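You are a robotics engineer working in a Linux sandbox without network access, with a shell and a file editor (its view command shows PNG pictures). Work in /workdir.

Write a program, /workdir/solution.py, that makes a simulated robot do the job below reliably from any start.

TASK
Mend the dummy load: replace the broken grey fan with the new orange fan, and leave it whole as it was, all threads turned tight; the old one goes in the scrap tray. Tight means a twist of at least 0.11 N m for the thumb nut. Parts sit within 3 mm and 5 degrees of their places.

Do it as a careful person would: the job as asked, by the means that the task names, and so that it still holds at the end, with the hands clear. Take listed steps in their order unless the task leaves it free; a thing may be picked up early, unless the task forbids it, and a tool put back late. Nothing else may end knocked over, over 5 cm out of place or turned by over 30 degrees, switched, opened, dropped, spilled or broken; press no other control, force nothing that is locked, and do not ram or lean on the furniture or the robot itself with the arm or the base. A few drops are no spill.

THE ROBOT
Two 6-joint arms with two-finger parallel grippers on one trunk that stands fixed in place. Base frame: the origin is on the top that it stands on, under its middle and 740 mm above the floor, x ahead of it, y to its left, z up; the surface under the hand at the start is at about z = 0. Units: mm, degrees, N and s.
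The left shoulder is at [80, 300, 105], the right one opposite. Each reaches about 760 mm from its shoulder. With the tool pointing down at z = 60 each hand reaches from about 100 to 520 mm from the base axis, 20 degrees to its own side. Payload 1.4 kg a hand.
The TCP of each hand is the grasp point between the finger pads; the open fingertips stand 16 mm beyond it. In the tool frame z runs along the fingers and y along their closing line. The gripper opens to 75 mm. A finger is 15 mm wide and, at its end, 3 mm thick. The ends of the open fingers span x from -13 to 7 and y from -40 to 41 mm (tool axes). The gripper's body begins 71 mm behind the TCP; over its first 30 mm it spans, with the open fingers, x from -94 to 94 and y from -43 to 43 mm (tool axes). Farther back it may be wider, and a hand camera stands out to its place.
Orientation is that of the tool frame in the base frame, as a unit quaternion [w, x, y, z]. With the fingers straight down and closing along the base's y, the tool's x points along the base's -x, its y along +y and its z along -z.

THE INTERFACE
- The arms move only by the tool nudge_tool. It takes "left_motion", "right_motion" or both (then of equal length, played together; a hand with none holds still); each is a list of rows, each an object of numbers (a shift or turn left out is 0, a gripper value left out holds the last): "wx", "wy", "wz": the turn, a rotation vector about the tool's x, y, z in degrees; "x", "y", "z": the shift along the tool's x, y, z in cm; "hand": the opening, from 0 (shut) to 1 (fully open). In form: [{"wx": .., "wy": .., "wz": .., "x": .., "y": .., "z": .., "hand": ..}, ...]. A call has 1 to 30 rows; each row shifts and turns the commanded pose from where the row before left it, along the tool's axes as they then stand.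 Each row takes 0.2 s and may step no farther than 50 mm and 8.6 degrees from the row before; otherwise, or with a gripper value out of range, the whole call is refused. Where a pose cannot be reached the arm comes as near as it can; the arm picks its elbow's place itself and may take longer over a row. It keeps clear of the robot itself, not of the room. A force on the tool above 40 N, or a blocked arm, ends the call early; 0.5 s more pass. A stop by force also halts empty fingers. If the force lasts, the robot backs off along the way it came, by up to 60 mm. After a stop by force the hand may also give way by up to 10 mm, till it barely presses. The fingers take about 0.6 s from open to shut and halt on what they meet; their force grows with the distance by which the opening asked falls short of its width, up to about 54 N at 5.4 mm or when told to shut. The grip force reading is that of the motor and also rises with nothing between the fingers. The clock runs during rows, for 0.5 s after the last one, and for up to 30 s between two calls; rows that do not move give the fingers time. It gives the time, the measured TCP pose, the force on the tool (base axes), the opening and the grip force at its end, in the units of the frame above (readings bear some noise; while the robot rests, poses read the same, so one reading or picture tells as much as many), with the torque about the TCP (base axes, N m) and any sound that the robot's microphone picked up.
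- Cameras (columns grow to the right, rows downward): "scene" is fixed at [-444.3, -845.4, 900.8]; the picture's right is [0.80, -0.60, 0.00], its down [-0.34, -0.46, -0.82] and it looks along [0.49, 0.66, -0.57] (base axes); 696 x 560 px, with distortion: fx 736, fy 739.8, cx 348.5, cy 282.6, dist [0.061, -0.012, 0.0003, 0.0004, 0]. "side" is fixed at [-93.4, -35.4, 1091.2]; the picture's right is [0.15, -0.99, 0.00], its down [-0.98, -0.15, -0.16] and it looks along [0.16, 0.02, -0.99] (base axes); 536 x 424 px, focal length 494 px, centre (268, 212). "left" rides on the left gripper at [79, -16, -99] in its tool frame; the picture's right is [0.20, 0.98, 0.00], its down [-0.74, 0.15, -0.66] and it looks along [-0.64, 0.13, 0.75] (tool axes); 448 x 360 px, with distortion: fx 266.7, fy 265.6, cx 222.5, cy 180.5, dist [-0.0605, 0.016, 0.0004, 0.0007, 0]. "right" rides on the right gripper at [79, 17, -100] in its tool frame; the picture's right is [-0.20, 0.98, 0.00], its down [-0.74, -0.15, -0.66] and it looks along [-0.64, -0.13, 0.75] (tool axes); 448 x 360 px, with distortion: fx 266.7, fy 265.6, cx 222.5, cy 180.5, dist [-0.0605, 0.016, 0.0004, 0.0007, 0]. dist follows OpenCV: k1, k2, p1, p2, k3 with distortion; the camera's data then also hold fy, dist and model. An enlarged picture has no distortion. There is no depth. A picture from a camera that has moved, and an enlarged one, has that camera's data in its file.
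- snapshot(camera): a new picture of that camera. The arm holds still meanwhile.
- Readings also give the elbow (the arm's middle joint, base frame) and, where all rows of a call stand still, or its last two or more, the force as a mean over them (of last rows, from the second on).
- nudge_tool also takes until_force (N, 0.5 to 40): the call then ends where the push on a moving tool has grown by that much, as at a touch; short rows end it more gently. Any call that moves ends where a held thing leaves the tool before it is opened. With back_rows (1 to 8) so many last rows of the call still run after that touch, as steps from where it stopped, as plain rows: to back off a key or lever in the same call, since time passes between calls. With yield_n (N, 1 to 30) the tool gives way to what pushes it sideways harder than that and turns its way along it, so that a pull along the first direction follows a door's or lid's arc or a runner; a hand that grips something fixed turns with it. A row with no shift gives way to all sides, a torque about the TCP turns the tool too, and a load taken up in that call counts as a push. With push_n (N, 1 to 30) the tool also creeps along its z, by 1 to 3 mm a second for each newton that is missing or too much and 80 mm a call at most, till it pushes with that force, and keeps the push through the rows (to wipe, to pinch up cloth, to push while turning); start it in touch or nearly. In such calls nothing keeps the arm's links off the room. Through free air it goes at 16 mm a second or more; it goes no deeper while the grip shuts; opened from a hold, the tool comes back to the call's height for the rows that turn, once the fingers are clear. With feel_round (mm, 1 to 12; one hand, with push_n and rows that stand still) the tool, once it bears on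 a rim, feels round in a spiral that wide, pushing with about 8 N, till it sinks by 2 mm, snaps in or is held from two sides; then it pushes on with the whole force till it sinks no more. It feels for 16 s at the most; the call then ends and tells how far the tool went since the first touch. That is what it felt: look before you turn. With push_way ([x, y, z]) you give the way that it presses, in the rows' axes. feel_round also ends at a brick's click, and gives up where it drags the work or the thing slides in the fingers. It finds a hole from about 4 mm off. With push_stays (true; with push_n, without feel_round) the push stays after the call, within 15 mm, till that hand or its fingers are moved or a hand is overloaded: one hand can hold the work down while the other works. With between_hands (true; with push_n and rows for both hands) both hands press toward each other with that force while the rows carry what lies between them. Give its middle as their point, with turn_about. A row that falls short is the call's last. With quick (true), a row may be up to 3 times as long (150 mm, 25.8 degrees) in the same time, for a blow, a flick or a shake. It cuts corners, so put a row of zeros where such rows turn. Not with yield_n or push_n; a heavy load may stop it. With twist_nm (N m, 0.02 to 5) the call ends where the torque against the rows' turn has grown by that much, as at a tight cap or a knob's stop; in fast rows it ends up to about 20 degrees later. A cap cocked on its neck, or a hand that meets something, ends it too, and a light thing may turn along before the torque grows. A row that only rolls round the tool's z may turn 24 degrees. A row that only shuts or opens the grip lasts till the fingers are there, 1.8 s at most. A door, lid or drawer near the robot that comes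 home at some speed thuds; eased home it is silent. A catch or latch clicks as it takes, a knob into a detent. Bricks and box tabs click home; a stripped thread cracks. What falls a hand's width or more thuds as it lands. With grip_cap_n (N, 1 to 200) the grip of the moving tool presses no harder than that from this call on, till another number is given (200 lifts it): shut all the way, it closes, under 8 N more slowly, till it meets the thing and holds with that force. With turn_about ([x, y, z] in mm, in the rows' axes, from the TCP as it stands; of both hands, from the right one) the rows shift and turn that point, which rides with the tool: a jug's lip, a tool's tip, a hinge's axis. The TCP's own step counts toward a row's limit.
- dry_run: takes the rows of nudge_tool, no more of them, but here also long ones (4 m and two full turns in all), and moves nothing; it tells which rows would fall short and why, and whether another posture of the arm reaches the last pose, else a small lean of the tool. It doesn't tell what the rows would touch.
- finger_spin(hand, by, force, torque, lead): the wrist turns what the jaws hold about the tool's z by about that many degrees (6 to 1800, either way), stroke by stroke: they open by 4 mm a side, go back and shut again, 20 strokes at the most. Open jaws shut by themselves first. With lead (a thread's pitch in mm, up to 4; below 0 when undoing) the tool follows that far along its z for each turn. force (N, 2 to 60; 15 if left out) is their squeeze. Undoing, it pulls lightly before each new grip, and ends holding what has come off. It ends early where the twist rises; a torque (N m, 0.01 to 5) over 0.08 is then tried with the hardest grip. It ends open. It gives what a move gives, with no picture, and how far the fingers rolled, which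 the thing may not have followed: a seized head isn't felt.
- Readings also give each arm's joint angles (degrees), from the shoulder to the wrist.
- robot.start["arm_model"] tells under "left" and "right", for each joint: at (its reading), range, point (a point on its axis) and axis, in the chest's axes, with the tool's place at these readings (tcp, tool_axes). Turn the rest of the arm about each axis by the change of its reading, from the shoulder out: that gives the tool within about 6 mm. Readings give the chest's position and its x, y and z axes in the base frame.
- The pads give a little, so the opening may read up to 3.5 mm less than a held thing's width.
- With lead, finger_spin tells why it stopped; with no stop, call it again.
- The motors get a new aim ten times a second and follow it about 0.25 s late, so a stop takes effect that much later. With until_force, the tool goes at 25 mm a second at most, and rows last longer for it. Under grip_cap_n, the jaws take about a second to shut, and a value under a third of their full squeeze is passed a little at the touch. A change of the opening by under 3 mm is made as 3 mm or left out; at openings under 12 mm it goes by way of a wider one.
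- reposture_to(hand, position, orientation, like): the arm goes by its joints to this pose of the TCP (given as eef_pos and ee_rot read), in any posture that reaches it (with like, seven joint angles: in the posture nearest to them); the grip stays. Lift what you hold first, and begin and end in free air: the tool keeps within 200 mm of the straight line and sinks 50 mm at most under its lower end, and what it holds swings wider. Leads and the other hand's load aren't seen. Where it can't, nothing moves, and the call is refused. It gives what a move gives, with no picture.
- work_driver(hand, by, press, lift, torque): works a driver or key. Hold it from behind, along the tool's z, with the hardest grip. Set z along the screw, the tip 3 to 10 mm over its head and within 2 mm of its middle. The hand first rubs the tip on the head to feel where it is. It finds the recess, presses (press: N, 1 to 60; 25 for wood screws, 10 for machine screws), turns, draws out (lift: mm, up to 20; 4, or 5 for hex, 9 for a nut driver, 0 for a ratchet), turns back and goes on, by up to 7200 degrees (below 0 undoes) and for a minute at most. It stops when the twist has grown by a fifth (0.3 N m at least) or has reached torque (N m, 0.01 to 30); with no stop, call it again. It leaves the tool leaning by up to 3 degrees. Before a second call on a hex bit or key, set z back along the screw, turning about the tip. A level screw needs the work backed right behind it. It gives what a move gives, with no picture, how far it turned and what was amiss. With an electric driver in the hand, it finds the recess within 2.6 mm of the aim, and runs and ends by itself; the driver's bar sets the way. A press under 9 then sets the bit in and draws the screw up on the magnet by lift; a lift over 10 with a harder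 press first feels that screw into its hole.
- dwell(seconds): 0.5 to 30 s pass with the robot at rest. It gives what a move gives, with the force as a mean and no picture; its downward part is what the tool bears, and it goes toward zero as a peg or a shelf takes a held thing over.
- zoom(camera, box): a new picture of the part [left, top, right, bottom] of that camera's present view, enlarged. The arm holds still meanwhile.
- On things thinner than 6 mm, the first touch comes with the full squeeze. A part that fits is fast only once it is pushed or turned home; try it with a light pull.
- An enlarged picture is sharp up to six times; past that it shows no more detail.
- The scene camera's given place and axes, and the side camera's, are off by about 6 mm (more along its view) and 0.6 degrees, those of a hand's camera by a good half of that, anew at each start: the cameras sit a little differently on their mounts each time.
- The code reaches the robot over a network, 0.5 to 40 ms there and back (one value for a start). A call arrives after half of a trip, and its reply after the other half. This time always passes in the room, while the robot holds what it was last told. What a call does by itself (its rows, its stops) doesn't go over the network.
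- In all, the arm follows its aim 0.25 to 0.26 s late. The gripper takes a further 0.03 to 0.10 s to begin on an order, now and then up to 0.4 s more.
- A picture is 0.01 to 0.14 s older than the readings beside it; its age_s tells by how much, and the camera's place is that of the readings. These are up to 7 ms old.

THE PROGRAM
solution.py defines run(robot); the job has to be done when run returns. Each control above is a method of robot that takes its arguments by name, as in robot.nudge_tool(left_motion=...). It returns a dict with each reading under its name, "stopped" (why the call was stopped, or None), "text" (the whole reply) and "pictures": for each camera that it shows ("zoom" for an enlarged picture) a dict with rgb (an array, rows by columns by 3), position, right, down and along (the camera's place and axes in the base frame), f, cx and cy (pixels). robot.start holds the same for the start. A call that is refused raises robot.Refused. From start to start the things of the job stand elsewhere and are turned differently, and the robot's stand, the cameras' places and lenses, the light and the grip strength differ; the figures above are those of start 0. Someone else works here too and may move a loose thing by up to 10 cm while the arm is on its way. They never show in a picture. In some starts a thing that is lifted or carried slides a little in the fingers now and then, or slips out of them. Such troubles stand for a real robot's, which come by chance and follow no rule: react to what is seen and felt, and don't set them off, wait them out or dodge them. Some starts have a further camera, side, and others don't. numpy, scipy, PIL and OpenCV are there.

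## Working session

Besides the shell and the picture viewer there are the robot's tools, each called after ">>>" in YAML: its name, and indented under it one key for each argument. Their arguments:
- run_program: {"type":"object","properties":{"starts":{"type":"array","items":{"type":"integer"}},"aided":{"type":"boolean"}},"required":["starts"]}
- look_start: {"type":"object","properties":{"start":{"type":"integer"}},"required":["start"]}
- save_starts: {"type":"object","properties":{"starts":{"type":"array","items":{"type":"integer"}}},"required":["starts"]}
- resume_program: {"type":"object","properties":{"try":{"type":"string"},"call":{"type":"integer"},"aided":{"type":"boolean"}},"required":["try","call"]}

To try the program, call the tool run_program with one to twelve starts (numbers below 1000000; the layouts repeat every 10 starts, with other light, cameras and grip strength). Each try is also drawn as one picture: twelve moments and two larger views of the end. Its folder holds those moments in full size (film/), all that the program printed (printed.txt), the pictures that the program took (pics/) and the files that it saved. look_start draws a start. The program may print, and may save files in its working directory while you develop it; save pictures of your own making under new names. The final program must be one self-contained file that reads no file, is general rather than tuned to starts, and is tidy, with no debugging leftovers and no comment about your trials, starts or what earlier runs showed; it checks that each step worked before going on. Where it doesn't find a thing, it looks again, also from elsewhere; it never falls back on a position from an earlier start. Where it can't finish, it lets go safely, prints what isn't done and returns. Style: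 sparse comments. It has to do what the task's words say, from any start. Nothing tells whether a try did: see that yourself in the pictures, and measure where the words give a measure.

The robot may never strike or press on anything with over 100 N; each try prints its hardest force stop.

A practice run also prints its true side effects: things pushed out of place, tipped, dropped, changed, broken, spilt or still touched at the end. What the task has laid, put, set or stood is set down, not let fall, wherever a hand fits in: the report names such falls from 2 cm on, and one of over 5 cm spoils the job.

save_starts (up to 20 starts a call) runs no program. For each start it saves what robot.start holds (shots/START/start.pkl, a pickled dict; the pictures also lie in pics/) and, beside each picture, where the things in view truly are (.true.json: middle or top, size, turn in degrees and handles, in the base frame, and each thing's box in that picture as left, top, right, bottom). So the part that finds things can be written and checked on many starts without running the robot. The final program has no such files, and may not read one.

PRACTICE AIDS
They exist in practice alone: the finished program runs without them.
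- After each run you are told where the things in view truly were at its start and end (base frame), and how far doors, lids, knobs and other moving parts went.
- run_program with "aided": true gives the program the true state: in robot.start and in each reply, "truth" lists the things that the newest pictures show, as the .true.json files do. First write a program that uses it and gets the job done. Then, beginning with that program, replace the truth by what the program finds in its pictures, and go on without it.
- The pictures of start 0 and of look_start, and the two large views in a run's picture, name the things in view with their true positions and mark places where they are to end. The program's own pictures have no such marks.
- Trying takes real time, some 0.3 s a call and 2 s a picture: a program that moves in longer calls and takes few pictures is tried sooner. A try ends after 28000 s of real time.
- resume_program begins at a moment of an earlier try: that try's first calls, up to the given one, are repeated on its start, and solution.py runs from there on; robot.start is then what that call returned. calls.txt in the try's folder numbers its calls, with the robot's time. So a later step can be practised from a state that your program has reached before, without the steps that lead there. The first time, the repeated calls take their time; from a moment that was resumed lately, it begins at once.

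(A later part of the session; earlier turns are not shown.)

```bash
cd /workdir; dev/log 025_start66 160 260 230 | grep -v -E "crept|dwell" | grep -v -E "^#(18|19|20|21|22|23)[0-9] |^ 0(18|19|2[0-3])" | head -60; ls runs/025_start66/fits | sed -n '/^016[0-9]/p;/^017[0-9]/p;/^024/p' | grep jpg
```

```text
#160 t=274.0 right rows=4 p=[175.1, -22.6, 100.2] F=[0.2, -0.4, 2.1] Mz=-0.01 w=61.2 g=0.0
 0161_029_measure share=0.76 n=372 d=[ 0.43 0.73 0.13 0.29 -0.07 -0.13] 
#162 t=275.4 right rows=1 {'grip_cap_n': 40} p=[175.5, -22.0, 99.2] F=[-0.9, 0.2, 0.5] Mz=0.0 w=44.6 g=35.8
#163 t=276.7 right rows=4 p=[175.8, -22.2, 103.9] F=[-0.7, -0.1, -1.8] Mz=-0.01 w=44.6 g=36.1
 pull 5 4.728906055234347 [-0.7, -0.1, -1.8]
#164 t=278.0 right rows=4 p=[175.0, -21.6, 121.5] F=[0.2, -1.0, -2.0] Mz=0.04 w=44.6 g=35.8
 0165_030_in_hand share=0.89 n=161 d=[-0.38 -0.67 1.26 -0.2 0.17 -0.22] 
#166 t=281.8 right rows=30 p=[211.3, -178.6, 109.4] F=[0.7, 0.2, 1.3] Mz=-0.05 w=20.7 g=0.2 {'stopped': 'stopped in row 15 (right hand): the held thing left the tool; the commanded pose is now the measured one'}
 TROUBLE Lost('the guard is not where it was') Traceback (most recent call last):
 stopped = self.nudge(rows[i:i + 30], **options)
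 dum[170,-22,41]y-119t0 ora[243,-321,13]y28t0 fan[175,-148,12]y-111t9 thu[252,-85,12]y-6t0 thu[253,-143,12]y-12t0 gre[167,-20,61]y-119t0 scr[256,260,14]y-82t0
#167 t=282.5 reposture_to right rows=0 p=[211.1, -178.7, 109.5] F=[-0.1, 0.1, -1.0] Mz=0.02 w=2.8 g=0.1
#168 t=283.4 right rows=1 p=[211.0, -178.6, 109.5] F=[0.1, 0.5, 0.1] Mz=-0.01 w=30.8 g=0.0
#169 t=284.7 right rows=4 p=[211.4, -178.3, 143.1] F=[0.1, -0.2, -1.9] Mz=0.03 w=30.8 g=0.0
 identify guard right [ 185. -145. 0.] 0 0.5263779432779105 207 [ 180.17 -150. 0. ] 68.93443789710034
 identify guard right [ 375. -285. 0.] 0 0.21863809477796983 193 [ 395.99 -303.28 0. ] 71.80581127827811
 identify guard right [385. -95. 0.] 0 0.20179113028040532 150 [398.01 -94.11 0. ] 88.20552761212242
 identify guard scene [ 185. -165. 0.] 0 0.41222914565207386 204 [ 184.69 -165.66 0. ] 63.94292626025387
 identify guard scene [ 145. -545. 0.] 0 0.20940211954161442 196 [ 138.89 -553.82 0. ] 9.747972613241341
 done take off the guard dum[170,-22,41]y-119t0 ora[243,-321,13]y28t0 fan[175,-148,12]y-111t9 thu[252,-85,12]y-6t0 thu[253,-143,12]y-12t0 gre[167,-20,61]y-119t0 scr[256,260,14]y-82t0
#178 t=290.3 reposture_to left rows=0 p=[397.7, 294.3, 118.8] F=[0.6, -1.0, 0.7] Mz=0.03 w=75.0 g=0.0
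#179 t=291.6 left rows=4 p=[397.2, 294.1, 146.1] F=[-3.7, -0.2, -2.2] Mz=0.02 w=75.0 g=0.0
 pull 5 3.186636876204574 [-0.1, 0.4, -2.0]
 done put the grey fan in the tray dum[170,-22,41]y-119t0 ora[243,-321,13]y28t0 fan[175,-148,12]y-111t9 thu[252,-85,12]y-6t0 thu[253,-143,12]y-12t0 gre[250,261,17]y-51t0 scr[256,260,14]y-82t0
 alike 0.7818834326620067 0.6092828395433801
 alike 0.7818834326620067 0.605654256648855
 alike 0.7818834326620067 0.6230021198520903
 aligned [ 0.3 0.29 35.99 -0.05 -0.18 0.24]
 lowered [ 0.85 0.17 29.36 0.09 -0.12 -0.07] 34.0 [0.5, 1.0, 0.5] dum[170,-22,41]y-119t0 ora[166,-20,90]y-119t0 fan[175,-148,12]y-111t9 thu[252,-85,12]y-6t0 thu[253,-143,12]y-12t0 gre[250,261,17]y-51t0 scr[256,260,14]y-82t0
 pushed 8 [0.7 0.24 0.25 0.03 0.2 0.04] [1.6, 1.2, 9.1] dum[170,-22,41]y-119t0 ora[166,-20,61]y-119t0 fan[175,-148,12]y-111t9 thu[252,-85,12]y-6t0 thu[253,-143,12]y-12t0 gre[250,261,17]y-51t0 scr[256,260,14]y-82t0
 0240_053_look_on_load share=0.69 n=258 d=[ 0.26 0.12 0.3 -0.24 0.14 0.17] 
 mounted [-0.16 0.16 0.3 -0.01 -0.28 0.16] dum[170,-22,41]y-119t0 ora[166,-20,61]y-119t0 fan[175,-148,12]y-111t9 thu[252,-85,12]y-6t0 thu[253,-143,12]y-12t0 gre[250,261,17]y-51t0 scr[256,260,14]y-82t0
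 done fit the orange fan dum[170,-22,41]y-119t0 ora[166,-20,61]y-119t0 fan[175,-148,12]y-111t9 thu[252,-85,12]y-6t0 thu[253,-143,12]y-12t0 gre[250,261,17]y-51t0 scr[256,260,14]y-82t0
#241 t=375.7 right rows=30 p=[165.5, -134.5, 149.0] F=[0.4, 1.7, 1.0] Mz=0.0 w=62.6 g=0.1
#242 t=382.2 right rows=30 p=[175.1, -154.6, 61.9] F=[0.3, 0.8, 0.7] Mz=-0.02 w=62.6 g=0.1
#243 t=383.1 right rows=2 p=[175.2, -154.6, 61.8] F=[-0.3, 0.1, 1.5] Mz=-0.02 w=62.6 g=0.1
 0244_054_measure share=0.43 n=206 d=[ 3.35 0.83 0.68 0.17 -0.14 -2.61] 
 TROUBLE Lost('the guard is not where it was') Traceback (most recent call last):
 if norm(gap(X, self.look(arm, thing)) / (12, 12, 12, 20, 20, 10)) > 1:
 dum[170,-22,41]y-119t0 ora[166,-20,61]y-119t0 fan[175,-148,12]y-111t9 thu[252,-85,12]y-6t0 thu[253,-143,12]y-12t0 gre[250,261,17]y-51t0 scr[256,260,14]y-82t0
#245 t=385.0 left rows=4 p=[249.5, 261.5, 95.7] F=[-0.9, -0.2, -1.5] Mz=0.0 w=74.5 g=0.0
#246 t=385.9 right rows=1 p=[175.4, -154.5, 61.6] F=[0.2, 0.8, 1.4] Mz=0.0 w=72.7 g=0.1
#247 t=387.2 right rows=4 p=[177.1, -153.7, 97.7] F=[0.4, 0.0, -2.2] Mz=0.01 w=72.7 g=0.1
 identify guard right [ 185. -150. 0.] 0 0.4673818292201503 205 [ 182.93 -150. 0. ] 66.71284940602004
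 identify guard right [ 375. -315. 0.] 0 0.5197685625420666 53 [ 461.99 -356.45 0. ] 52.97939165206863
 identify guard right [ 385. -135. 0.] 0 0.3112474174881209 104 [ 410.51 -124.71 0. ] -2.2651797801870805
 identify guard scene [ 180. -160. 0.] 0 0.3180127371062432 205 [ 184.88 -166.5 0. ] 66.58022498908294
 identify guard side [ 60. 380. 0.] 0 0.18617199738943546 208 [ 56.64 375.04 0. ] 2.511307864499174
#256 t=396.8 right rows=22 p=[122.5, -54.3, 157.4] F=[-0.1, -2.2, -1.9] Mz=-0.02 w=72.7 g=0.0
 identify guard right [ 180. -145. -0.] 0 0.3912820291475607 199 [ 186.72 -150.18 0. ] 63.70521739001333
 identify guard right [ 375. -290. -0.] 0 0.20981208758287861 171 [ 390.42 -297.07 0. ] 87.1639674327088
 identify guard right [115. -55. -0.] 0 0.2950822826007783 207 [127.13 -51.6 0. ] 60.41931428943202
 identify guard right [111.07 -54.84 13.5 ] 0 0.3167213276760807 207 [125.13 -51.68 13.5 ] 60.4121301747002
 identify guard side [ 180. -145. 0.] 0 0.7431293731717556 288 [ 177.6 -140.53 0. ] 69.07828439498886
 identify guard side [ 60. 380. 0.] 0 0.18573469772981516 209 [ 56.64 375.08 0. ] 2.610061345886279
0161_029_measure.jpg
0165_030_in_hand.jpg
0240_053_look_on_load.jpg
0244_054_measure.jpg
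```

View /workdir/runs/025_start66/film.png

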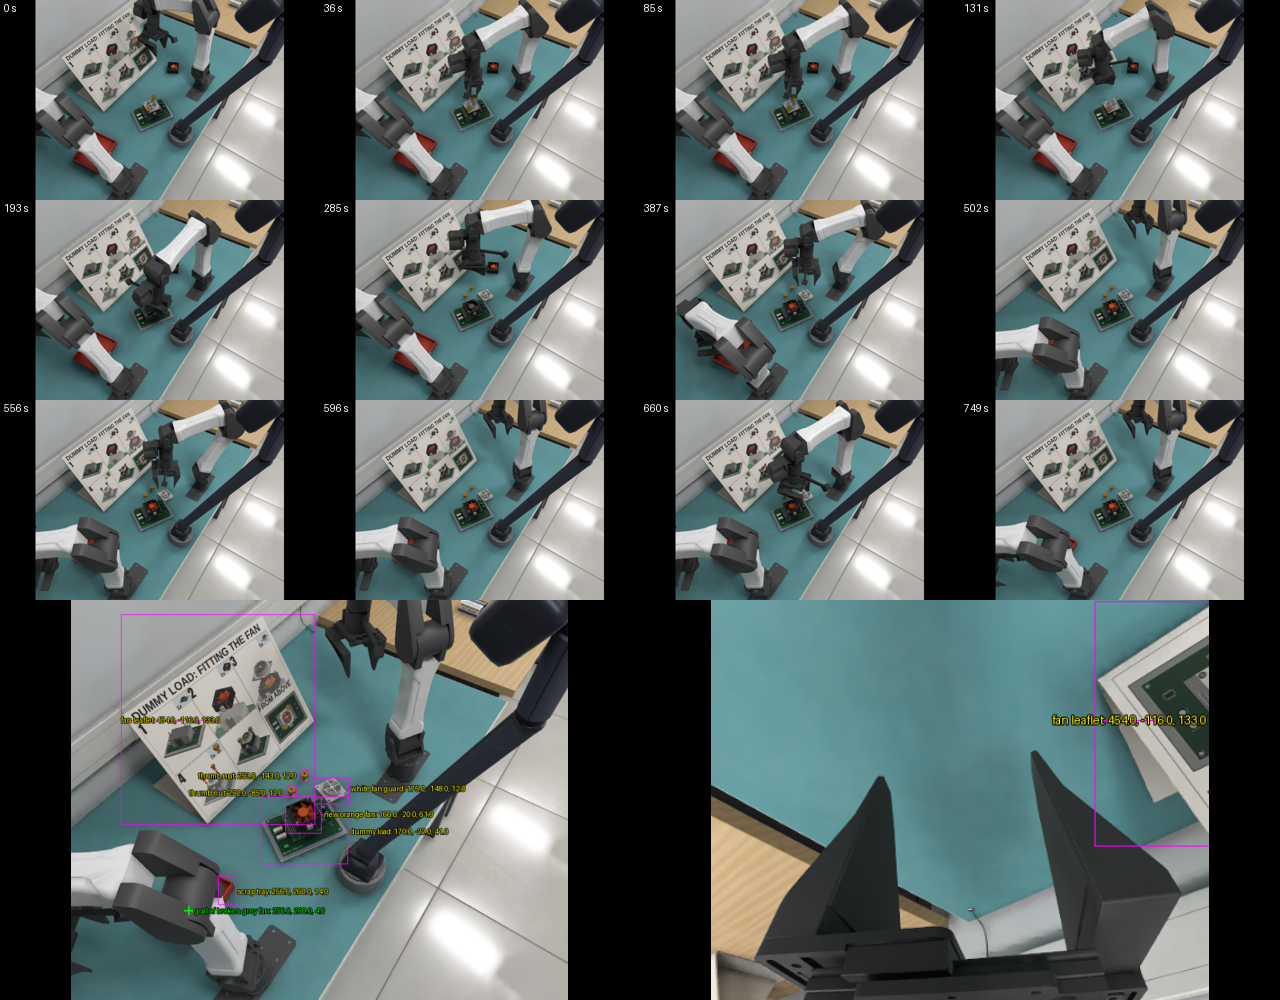

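```bash
cd /workdir; dev/log 025_start63 305 345 200 | grep -v -E "crept|dwell" | head -44; echo ======; dev/log 025_start67 372 500 200 | grep -v -E "crept|dwell|rows=[12] p" | grep -E "TROUBLE|dum|identify.* left|stopped" | cut -c1-190 | head -50
```

```text
#305 t=463.6 left rows=4 p=[372.0, 286.0, 121.3] F=[-0.4, -0.9, -1.9] Mz=0.05 w=19.5 g=20.8
 pull 5 3.8882619730683388 [-0.4, -0.9, -1.9]
 0306_086_measure share=0.79 n=412 d=[-0.18 -0.35 0.45 -0.17 -0.06 0.23] 
#307 t=464.6 left rows=2 p=[371.7, 286.0, 124.9] F=[-1.3, 0.5, -2.4] Mz=-0.01 w=19.5 g=20.8
 0308_087_in_hand share=0.83 n=67 d=[-0.02 -0.04 -0.02 -0.16 0.04 -0.1 ] 
 0309_088_measure share=0.78 n=421 d=[ 0.02 -0.36 0.38 -0.15 -0.09 0.17] 
#310 t=470.3 left rows=25 p=[402.0, 365.4, 120.5] F=[-3.6, 0.3, -2.5] Mz=0.01 w=19.5 g=20.7
 0311_089_measure share=0.76 n=311 d=[-0.34 0.06 -0.74 -0.32 0.2 -0.13] 
#312 t=471.9 left rows=5 p=[256.2, 346.2, 77.8] F=[1.9, 0.7, 1.0] Mz=0.01 w=19.5 g=21.3
#313 t=473.0 left rows=3 p=[257.7, 341.2, 118.5] F=[-0.4, -0.2, -2.1] Mz=0.02 w=19.5 g=20.9
#314 t=474.0 left rows=2 p=[261.0, 347.1, 115.7] F=[-0.8, -0.8, -1.3] Mz=0.02 w=19.5 g=20.5
 0315_090_measure share=0.83 n=482 d=[ 0.09 0.74 0.6 -0.22 0.08 0.01] 
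 aligned [-77.28 -97.92 0.42 -3.81 0.75 171.96]
#316 t=475.2 left rows=2 p=[258.5, 347.4, 116.3] F=[-0.6, -1.6, -2.1] Mz=-0.02 w=19.5 g=21.1
#317 t=476.1 left rows=2 p=[260.3, 342.8, 115.9] F=[-1.6, 0.3, -2.3] Mz=0.02 w=19.5 g=21.0
#318 t=477.1 left rows=2 p=[262.0, 346.8, 119.8] F=[-2.0, 0.8, -1.3] Mz=-0.07 w=19.5 g=20.7
 0319_091_measure share=0.82 n=494 d=[-1.19 -0.52 -0.33 -0.09 0.39 -0.22] 
 aligned [-78. -97.74 5.64 -2.97 5.78 172.34]
#320 t=478.4 left rows=3 p=[264.1, 337.1, 123.7] F=[1.9, 1.0, 1.5] Mz=0.0 w=19.5 g=20.6
#321 t=479.5 left rows=3 p=[265.0, 350.3, 129.1] F=[2.3, -1.0, 0.3] Mz=-0.04 w=19.5 g=20.9
#322 t=480.6 left rows=3 p=[256.7, 352.1, 123.8] F=[1.5, -0.2, 0.6] Mz=0.0 w=19.5 g=20.5
 0323_092_measure share=0.84 n=462 d=[ 0.13 0.29 1.52 -0.13 0.07 -0.04] 
 aligned [-82.71 -92.75 4.77 -3.09 -19.86 170.92]
#324 t=482.3 left rows=5 p=[244.8, 371.3, 109.9] F=[0.7, -0.3, 1.8] Mz=0.02 w=19.5 g=20.8
#325 t=484.0 left rows=23 p=[210.8, 288.9, 175.8] F=[1.6, 0.0, -1.9] Mz=-0.02 w=19.5 g=21.1 {'left hand out of reach, approached as far as the arm can': 'row 6 (row 6: joint 4 at its end (1 is at the 
 0326_093_measure share=0.10 n=453 d=[ 2.44 -0.26 4.77 0.12 -0.45 -0.03] 
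 TROUBLE Lost('the load is not where it was') Traceback (most recent call last):
 e = self.off(arm, place)
 dum[342,303,41]y-79t0 ora[338,302,61]y-79t0 fan[342,303,81]y-79t0 thu[256,461,12]y-169t0 thu[223,285,150]y179t50 gre[434,557,17]y-141t0 scr[436,555,14]y-111t0
#327 t=485.3 right rows=3 p=[240.5, -284.6, 144.5] F=[-2.4, -0.1, -1.4] Mz=-0.04 w=74.7 g=0.1
 identify load left [320. 320. 0.] 0 0.3936719787346084 502 [327.94 305.93 0. ] -84.90227257653278
 identify load scene [345. 295. 0.] 0 0.8479329749371711 620 [342.52 292.4 0. ] -78.39031038526431
#335 t=495.9 reposture_to left rows=0 p=[211.4, 297.0, 179.7] F=[-1.2, 0.0, 0.5] Mz=-0.01 w=19.5 g=21.0
#336 t=502.4 left rows=30 p=[287.7, 234.1, 176.8] F=[-2.0, 0.2, -2.3] Mz=0.01 w=19.5 g=21.3
#337 t=506.6 left rows=18 p=[389.9, 277.4, 126.9] F=[1.4, 0.6, 0.3] Mz=0.01 w=19.5 g=20.3
 0338_094_in_hand share=0.82 n=67 d=[ 0.04 0.09 -0.08 -0.03 -0.1 -0.02] 
 0339_095_measure share=0.85 n=392 d=[-14.68 9.6 -0.24 -0.34 -0.15 -0.27] 
 alike 0.8484642532480438 0.7470161633458567
#340 t=508.6 left rows=3 p=[373.9, 287.8, 116.3] F=[2.4, -0.3, 0.2] Mz=0.05 w=19.5 g=21.0
 0341_096_measure share=0.84 n=384 d=[-0.14 -0.09 0.05 -0.24 -0.15 -0.09] 
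#342 t=509.6 left rows=2 p=[373.5, 288.4, 114.4] F=[2.6, 1.3, 0.4] Mz=-0.02 w=19.5 g=20.5
#343 t=510.6 left rows=2 p=[371.6, 285.7, 114.0] F=[3.2, -0.4, 0.4] Mz=0.05 w=19.5 g=20.6
#344 t=511.5 left rows=2 p=[372.6, 286.5, 114.3] F=[2.4, 0.3, 0.1] Mz=-0.03 w=19.5 g=21.3
 0345_097_measure share=0.84 n=382 d=[ 0.21 -1.16 0.14 -0.11 -0.18 -0.3 ] 
======
 TROUBLE Lost('the thumb nut is not where it was') Traceback (most recent call last):
 dum[325,254,41]y-112t0 ora[321,256,61]y-112t0 fan[325,253,81]y-112t0 thu[296,380,12]y46t180 thu[339,221,88]y163t0 gre[363,489,17]y-77t0 scr[384,493,14]y-167t0
 identify thumb nut left [295. 385. 0.] 0 0.3671044564243726 87 [297.97 386.31 0. ] 4.831886614401629
 identify thumb nut left [295. 385. 0.] 1 0.2706935931040868 122 [282.56 396.71 6.23] -38.1358393704526
 identify thumb nut left [295. 385. 0.] 2 0.1918978322511509 89 [296.23 402.49 10.16] -86.850652546506
 identify thumb nut left [295. 385. 0.] 3 0.9320425306257142 43 [297.3 385.6 24. ] 2.330083238739591
#446 t=669.1 left rows=30 p=[243.3, 101.9, 79.7] F=[-0.1, -0.9, -0.8] Mz=-0.03 w=0.0 g=19.5 {'stopped': 'stopped in row 8 (left hand): the held thing left the tool; the commanded pose is now
 TROUBLE Lost('the thumb nut is not where it was') Traceback (most recent call last):
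 stopped = self.nudge(rows[i:i + 30], **options)
 dum[325,254,41]y-112t0 ora[321,256,61]y-112t0 fan[325,253,81]y-112t0 thu[243,103,12]y113t180 thu[339,221,88]y163t0 gre[363,489,17]y-77t0 scr[384,493,14]y-167t0
 identify thumb nut left [245. 105. 0.] 0 0.3587787002741537 97 [246.81 103.84 0. ] 0.37279771582915644
 identify thumb nut left [245. 105. 0.] 1 0.27804679475441324 117 [248.96 81.53 6.23] 94.85011864398717
 identify thumb nut left [245. 105. 0.] 2 0.24612696663508335 93 [242.4 118.94 10.16] -74.72763589050552
 identify thumb nut left [245. 105. 0.] 3 0.8328586800104015 49 [247.8 99.85 24. ] -4.281891833898962
 TROUBLE Lost('the thumb nut is not where it was') Traceback (most recent call last):
 dum[325,254,41]y-112t0 ora[321,256,61]y-112t0 fan[325,253,81]y-112t0 thu[243,103,12]y113t180 thu[339,221,88]y163t0 gre[363,489,17]y-77t0 scr[384,493,14]y-167t0
 identify thumb nut left [245. 105. 0.] 0 0.32545811644270717 97 [244.83 102.94 0. ] -2.2763289390523243
 identify thumb nut left [245. 105. 0.] 1 0.2537429310720404 118 [262.4 90.54 6.23] 145.76493055572675
 identify thumb nut left [245. 105. 0.] 2 0.24065788488008782 79 [231.17 108.38 10.16] -25.141443645885015
 identify thumb nut left [245. 105. 0.] 3 0.6831755890728403 48 [246.78 101.07 24. ] -0.4943531995380327
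 TROUBLE Lost('the thumb nut is not where it was') Traceback (most recent call last):
 dum[325,254,41]y-112t0 ora[321,256,61]y-112t0 fan[325,253,81]y-112t0 thu[243,103,12]y113t180 thu[339,221,88]y163t0 gre[363,489,17]y-77t0 scr[384,493,14]y-167t0
 identify thumb nut left [245. 105. 0.] 0 0.35917699937010245 88 [244.87 102.97 0. ] 6.179139956443198
 identify thumb nut left [245. 105. 0.] 1 0.2788953427155195 119 [263.01 91.36 6.23] 147.7949061085035
 identify thumb nut left [245. 105. 0.] 2 0.2533906078164559 76 [231.98 110.93 10.16] -32.1582765971393
 identify thumb nut left [245. 105. 0.] 3 0.7249232594862227 45 [246.8 101.45 24. ] 1.0002668872737104
```

```bash
cd /workdir; dev/log 025_start63 286 305 200 | grep -v -E "crept|dwell" | cut -c1-200; echo ======; dev/log 025_start67 130 134 200 | grep identify;  dev/log 025_start67 455 490 200 | grep -E "_measure|^#" | cut -c1-150 | head -40; python3 - <<'E'
import cv2,glob,numpy as np
fs=[sorted(glob.glob(f'runs/025_start67/fits/{n}*jpg'))[-1] for n in('0378','0463','0485')]
ims=[cv2.resize(cv2.imread(f),(560,450),interpolation=cv2.INTER_AREA) for f in fs]
cv2.imwrite('v/a.png',np.hstack(ims))
E
```

```text
#287 t=441.5 left rows=2 p=[233.2, 176.5, 30.3] F=[1.1, -1.2, 0.3] Mz=0.06 w=34.1 g=0.1
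 0288_078_measure share=0.77 n=106 d=[ 0.59 -0.45 1.47 -0.14 -0.24 0.01] 
#289 t=442.7 left rows=1 {'grip_cap_n': 40} p=[233.5, 176.7, 30.5] F=[1.9, -2.2, 0.0] Mz=0.05 w=19.5 g=36.8
#290 t=444.9 left rows=8 p=[232.1, 176.1, 69.7] F=[0.3, 0.6, -1.3] Mz=-0.01 w=19.5 g=37.1
 0291_079_in_hand share=0.79 n=68 d=[-0. -0.02 -0.01 -0.26 -0.25 -0.12] 
#292 t=449.6 left rows=20 p=[370.8, 285.5, 125.2] F=[-2.4, -0.1, -1.5] Mz=0.03 w=19.5 g=36.9
 0293_080_in_hand share=0.75 n=68 d=[ 0.02 0.48 -0.46 0.83 0.06 -0.09] 
 0294_081_measure share=0.86 n=375 d=[-0.94 0.51 -0.93 0.18 -0.02 0.17] 
#295 t=450.8 left rows=2 p=[370.8, 286.1, 115.8] F=[0.5, -0.3, 1.5] Mz=0.03 w=19.5 g=36.5
 0296_082_measure share=0.86 n=380 d=[-0.62 0.68 -1.05 0.11 -0.14 0.03] 
#297 t=451.8 left rows=2 p=[372.4, 286.0, 114.5] F=[-0.6, -0.4, 0.4] Mz=0.02 w=19.5 g=36.8
 0298_083_measure share=0.86 n=379 d=[-0.57 0.4 -1.23 0.11 -0.15 0.04] 
 aligned [-0.49 -0.15 4.16 -0.38 0.36 0.01]
#299 t=453.4 left rows=5 p=[371.1, 285.7, 112.4] F=[2.4, 0.0, 3.8] Mz=0.02 w=19.5 g=36.6
 0300_084_in_hand share=0.81 n=67 d=[ 0.05 0.27 -0.39 0.04 0.04 -0.16] 
 0301_085_measure share=0.86 n=379 d=[-0.49 0.4 -0.51 0.11 -0.22 0.08] 
 lowered [-0.49 -1.23 0.86 0.05 0.07 -0.29] 1.7000000000000028 [2.4, 0.0, 3.8] dum[342,303,41]y-79t0 ora[338,302,61]y-79t0 fan[342,303,81]y-79t0 thu[256,461,12]y-169t0 thu[370,282,94]y8t2 gre[434,557,
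#302 t=454.8 left rows=1 {'grip_cap_n': 20} p=[371.1, 285.7, 112.5] F=[2.4, -0.5, 3.4] Mz=0.0 w=19.5 g=20.9
#303 t=461.3 left rows=30 {'twist_nm': 0.15} p=[372.2, 286.8, 117.5] F=[2.8, -0.6, 3.0] Mz=0.0 w=19.5 g=20.8
#304 t=462.3 left rows=2 {'twist_nm': 0.15} p=[372.7, 286.5, 117.5] F=[1.6, -1.4, 2.0] Mz=0.02 w=19.5 g=20.4
 started [1.6, -1.4, 2.0] dum[342,303,41]y-79t0 ora[338,302,61]y-79t0 fan[342,303,81]y-79t0 thu[256,461,12]y-169t0 thu[372,287,94]y173t3 gre[434,557,17]y-141t0 scr[436,555,14]y-111t0
#305 t=463.6 left rows=4 p=[372.0, 286.0, 121.3] F=[-0.4, -0.9, -1.9] Mz=0.05 w=19.5 g=20.8
 pull 5 3.8882619730683388 [-0.4, -0.9, -1.9]
 0306_086_measure share=0.79 n=412 d=[-0.18 -0.35 0.45 -0.17 -0.06 0.23] 
======
 identify thumb nut left [295. 380. 0.] 0 0.31073664976727927 97 [294.67 381.85 0. ] 6.092044416186905
 identify thumb nut left [295. 380. 0.] 1 0.2841876323812896 113 [305.25 401.62 6.23] -118.64711019501286
 identify thumb nut left [295. 380. 0.] 2 0.3268802195052925 92 [280.06 382. 10.16] 11.15989400189988
 identify thumb nut left [295. 380. 0.] 3 0.8279268978905667 55 [296.44 384.86 24. ] -2.385880171364016
#455 t=678.9 left rows=3 p=[238.9, 95.5, 38.5] F=[0.7, -2.6, -0.4] Mz=0.0 w=35.1 g=0.0
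 0456_111_measure share=0.82 n=43 d=[-0.33 -0.68 -0.07 -4.11 -1.59 -0.02] 
#457 t=679.9 left rows=2 p=[238.1, 94.8, 37.5] F=[0.9, -2.3, 0.2] Mz=-0.05 w=35.1 g=0.1
#458 t=680.9 left rows=2 p=[238.2, 95.6, 38.6] F=[0.4, -2.1, -0.9] Mz=-0.02 w=35.1 g=0.1
#459 t=682.2 left rows=4 p=[238.1, 97.3, 18.6] F=[-0.3, -1.2, 4.4] Mz=0.07 w=35.1 g=0.1
 0460_112_measure share=0.56 n=41 d=[ 0.74 1.24 -0.16 -4.08 -4.74 0.05] 
#461 t=683.3 left rows=2 p=[237.0, 96.6, 19.5] F=[-1.1, -0.8, 3.2] Mz=0.01 w=35.1 g=0.5
#462 t=684.3 left rows=2 p=[237.4, 97.5, 19.2] F=[-1.6, -0.5, 4.9] Mz=0.02 w=35.1 g=0.1
 0463_113_measure share=0.54 n=46 d=[ 0.7 0.22 -0.16 -0.49 -4.41 0.02] 
#464 t=686.2 left rows=1 p=[238.7, 96.0, 20.6] F=[0.6, -0.6, 0.3] Mz=0.01 w=44.9 g=0.2
#465 t=687.5 left rows=4 p=[239.9, 95.4, 54.6] F=[-0.3, 0.4, -0.3] Mz=-0.02 w=44.9 g=0.1
#475 t=703.5 left rows=6 p=[241.4, 94.5, 55.1] F=[-1.0, 2.2, -0.4] Mz=-0.02 w=35.1 g=0.0
 0476_114_measure share=0.95 n=42 d=[-0.28 1.02 -0.51 -0.46 -1.35 -1.1 ] 
#477 t=704.9 left rows=3 p=[240.0, 95.0, 35.5] F=[-0.1, -0.2, 0.9] Mz=0.01 w=35.1 g=0.0
 0478_115_measure share=0.81 n=43 d=[-1.01 -1.64 -0.18 -2.98 -2.44 -0.06] 
#479 t=705.9 left rows=2 p=[238.8, 92.6, 36.5] F=[0.3, -2.1, -0.7] Mz=-0.03 w=35.1 g=0.0
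#480 t=707.0 left rows=2 p=[238.4, 94.6, 37.9] F=[0.5, -3.1, -1.9] Mz=0.04 w=35.1 g=0.0
#481 t=708.4 left rows=4 p=[238.2, 96.9, 18.6] F=[-1.1, -2.8, 6.6] Mz=0.09 w=35.1 g=0.0
 0482_116_measure share=0.61 n=42 d=[ 0.79 0.93 -0.18 -2.59 -4.62 0.05] 
#483 t=709.4 left rows=2 p=[237.4, 96.7, 19.1] F=[-2.5, -2.4, 4.4] Mz=0.03 w=35.1 g=0.1
#484 t=710.4 left rows=2 p=[237.5, 97.0, 18.9] F=[-3.3, -0.6, 6.0] Mz=-0.07 w=35.1 g=0.1
 0485_117_measure share=0.52 n=42 d=[ 0.59 0.7 -0.56 0.84 -3.84 0.07] 
#486 t=711.5 left rows=1 p=[240.5, 94.9, 19.6] F=[-2.2, -1.6, 7.1] Mz=0.1 w=44.9 g=0.0
#487 t=712.8 left rows=4 p=[241.4, 94.7, 54.9] F=[0.4, 0.1, -1.1] Mz=-0.05 w=44.9 g=0.0
```

View /workdir/v/a.png

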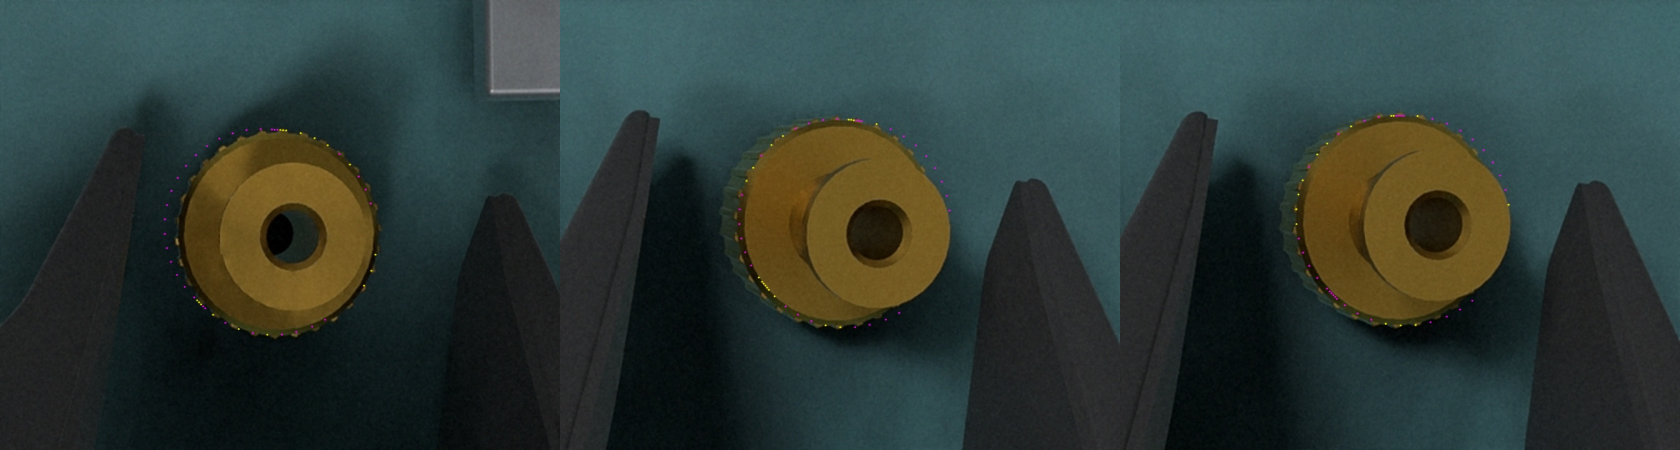

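```bash
cd /workdir; for d in runs/025*; do echo $d $(grep -c '^  lowered' $d/moves.txt) $(grep -c '^  started' $d/moves.txt) $(grep '^  lowered' $d/moves.txt | sed 's/\].*//; s/.*\[//' | awk '{printf "(%s,%s,%s) ",$1,$2,$3}') crept $(grep crept $d/moves.txt | awk '$2>2' | wc -l); done; grep -h '^  twist' runs/025_start6[0-4]/moves.txt | awk '{printf "%.2f ",$3}' | cut -c1-1200
```

```text
runs/025_start60 4 2 (-0.43,-0.7,30.88) (-0.05,-0.49,2.61) (0.14,0.64,0.3) (0.81,-0.39,1.63) crept 0
runs/025_start61 4 2 (0.6,-0.36,27.52) (0.4,0.3,5.4) (0.7,-0.65,0.43) (0.62,0.48,0.47) crept 0
runs/025_start62 4 2 (-0.19,0.37,28.12) (-0.05,0.41,5.1) (-0.72,-0.05,0.67) (0.89,-0.12,2.41) crept 0
runs/025_start63 5 3 (0.31,-0.74,29.61) (-0.12,-0.59,6.06) (-0.49,-1.23,0.86) (-0.76,0.31,-1.) (-0.26,1.68,3.23) crept 1
runs/025_start64 6 2 (0.09,0.31,29.28) (2.73,0.45,9.46) (1.89,0.01,9.24) (-0.2,0.26,4.74) (-0.96,0.12,0.68) (-0.68,0.98,0.86) crept 0
runs/025_start65 5 2 (0.05,-0.16,28.18) (0.97,-1.79,8.53) (-0.25,1.17,5.42) (-0.33,0.31,-0.3) (0.75,0.67,1.19) crept 0
runs/025_start66 1 0 (0.85,0.17,29.36) crept 0
runs/025_start67 4 2 (0.07,-0.01,28.97) (0.51,0.72,5.42) (-0.48,0.01,0.37) (0.43,0.43,1.36) crept 0
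runs/025_start68 4 2 (0.76,-0.62,29.69) (0.45,-0.71,5.42) (0.49,0.16,0.94) (0.52,0.52,0.96) crept 0
runs/025_start69 5 2 (-0.87,-0.21,28.36) (-2.23,0.07,8.85) (0.04,-0.19,4.58) (0.88,-0.57,0.85) (0.37,-0.5,1.49) crept 0
0.12 0.15 0.17 0.21 0.11 0.20 0.11 0.13 0.14 0.18 0.23 0.24 0.11 0.14 0.14 0.20 0.16 0.19 0.25 0.10 0.13 0.13 0.14 0.17 0.21 0.24 0.14 0.15 0.18 0.22 0.10 0.15 0.24 0.15 0.17 0.19 0.23 0.09 0.14 0.24 0.13 0.15 0.15 0.18 0.23 0.08 0.18 0.24 0.11 0.12 0.14 0.15 0.18 0.21 0.06 0.07 0.12 0.21 0.11 0.16 0.18 0.20 0.18 0.24 0.12 0.13 0.16 0.17 0.21 0.22 
```

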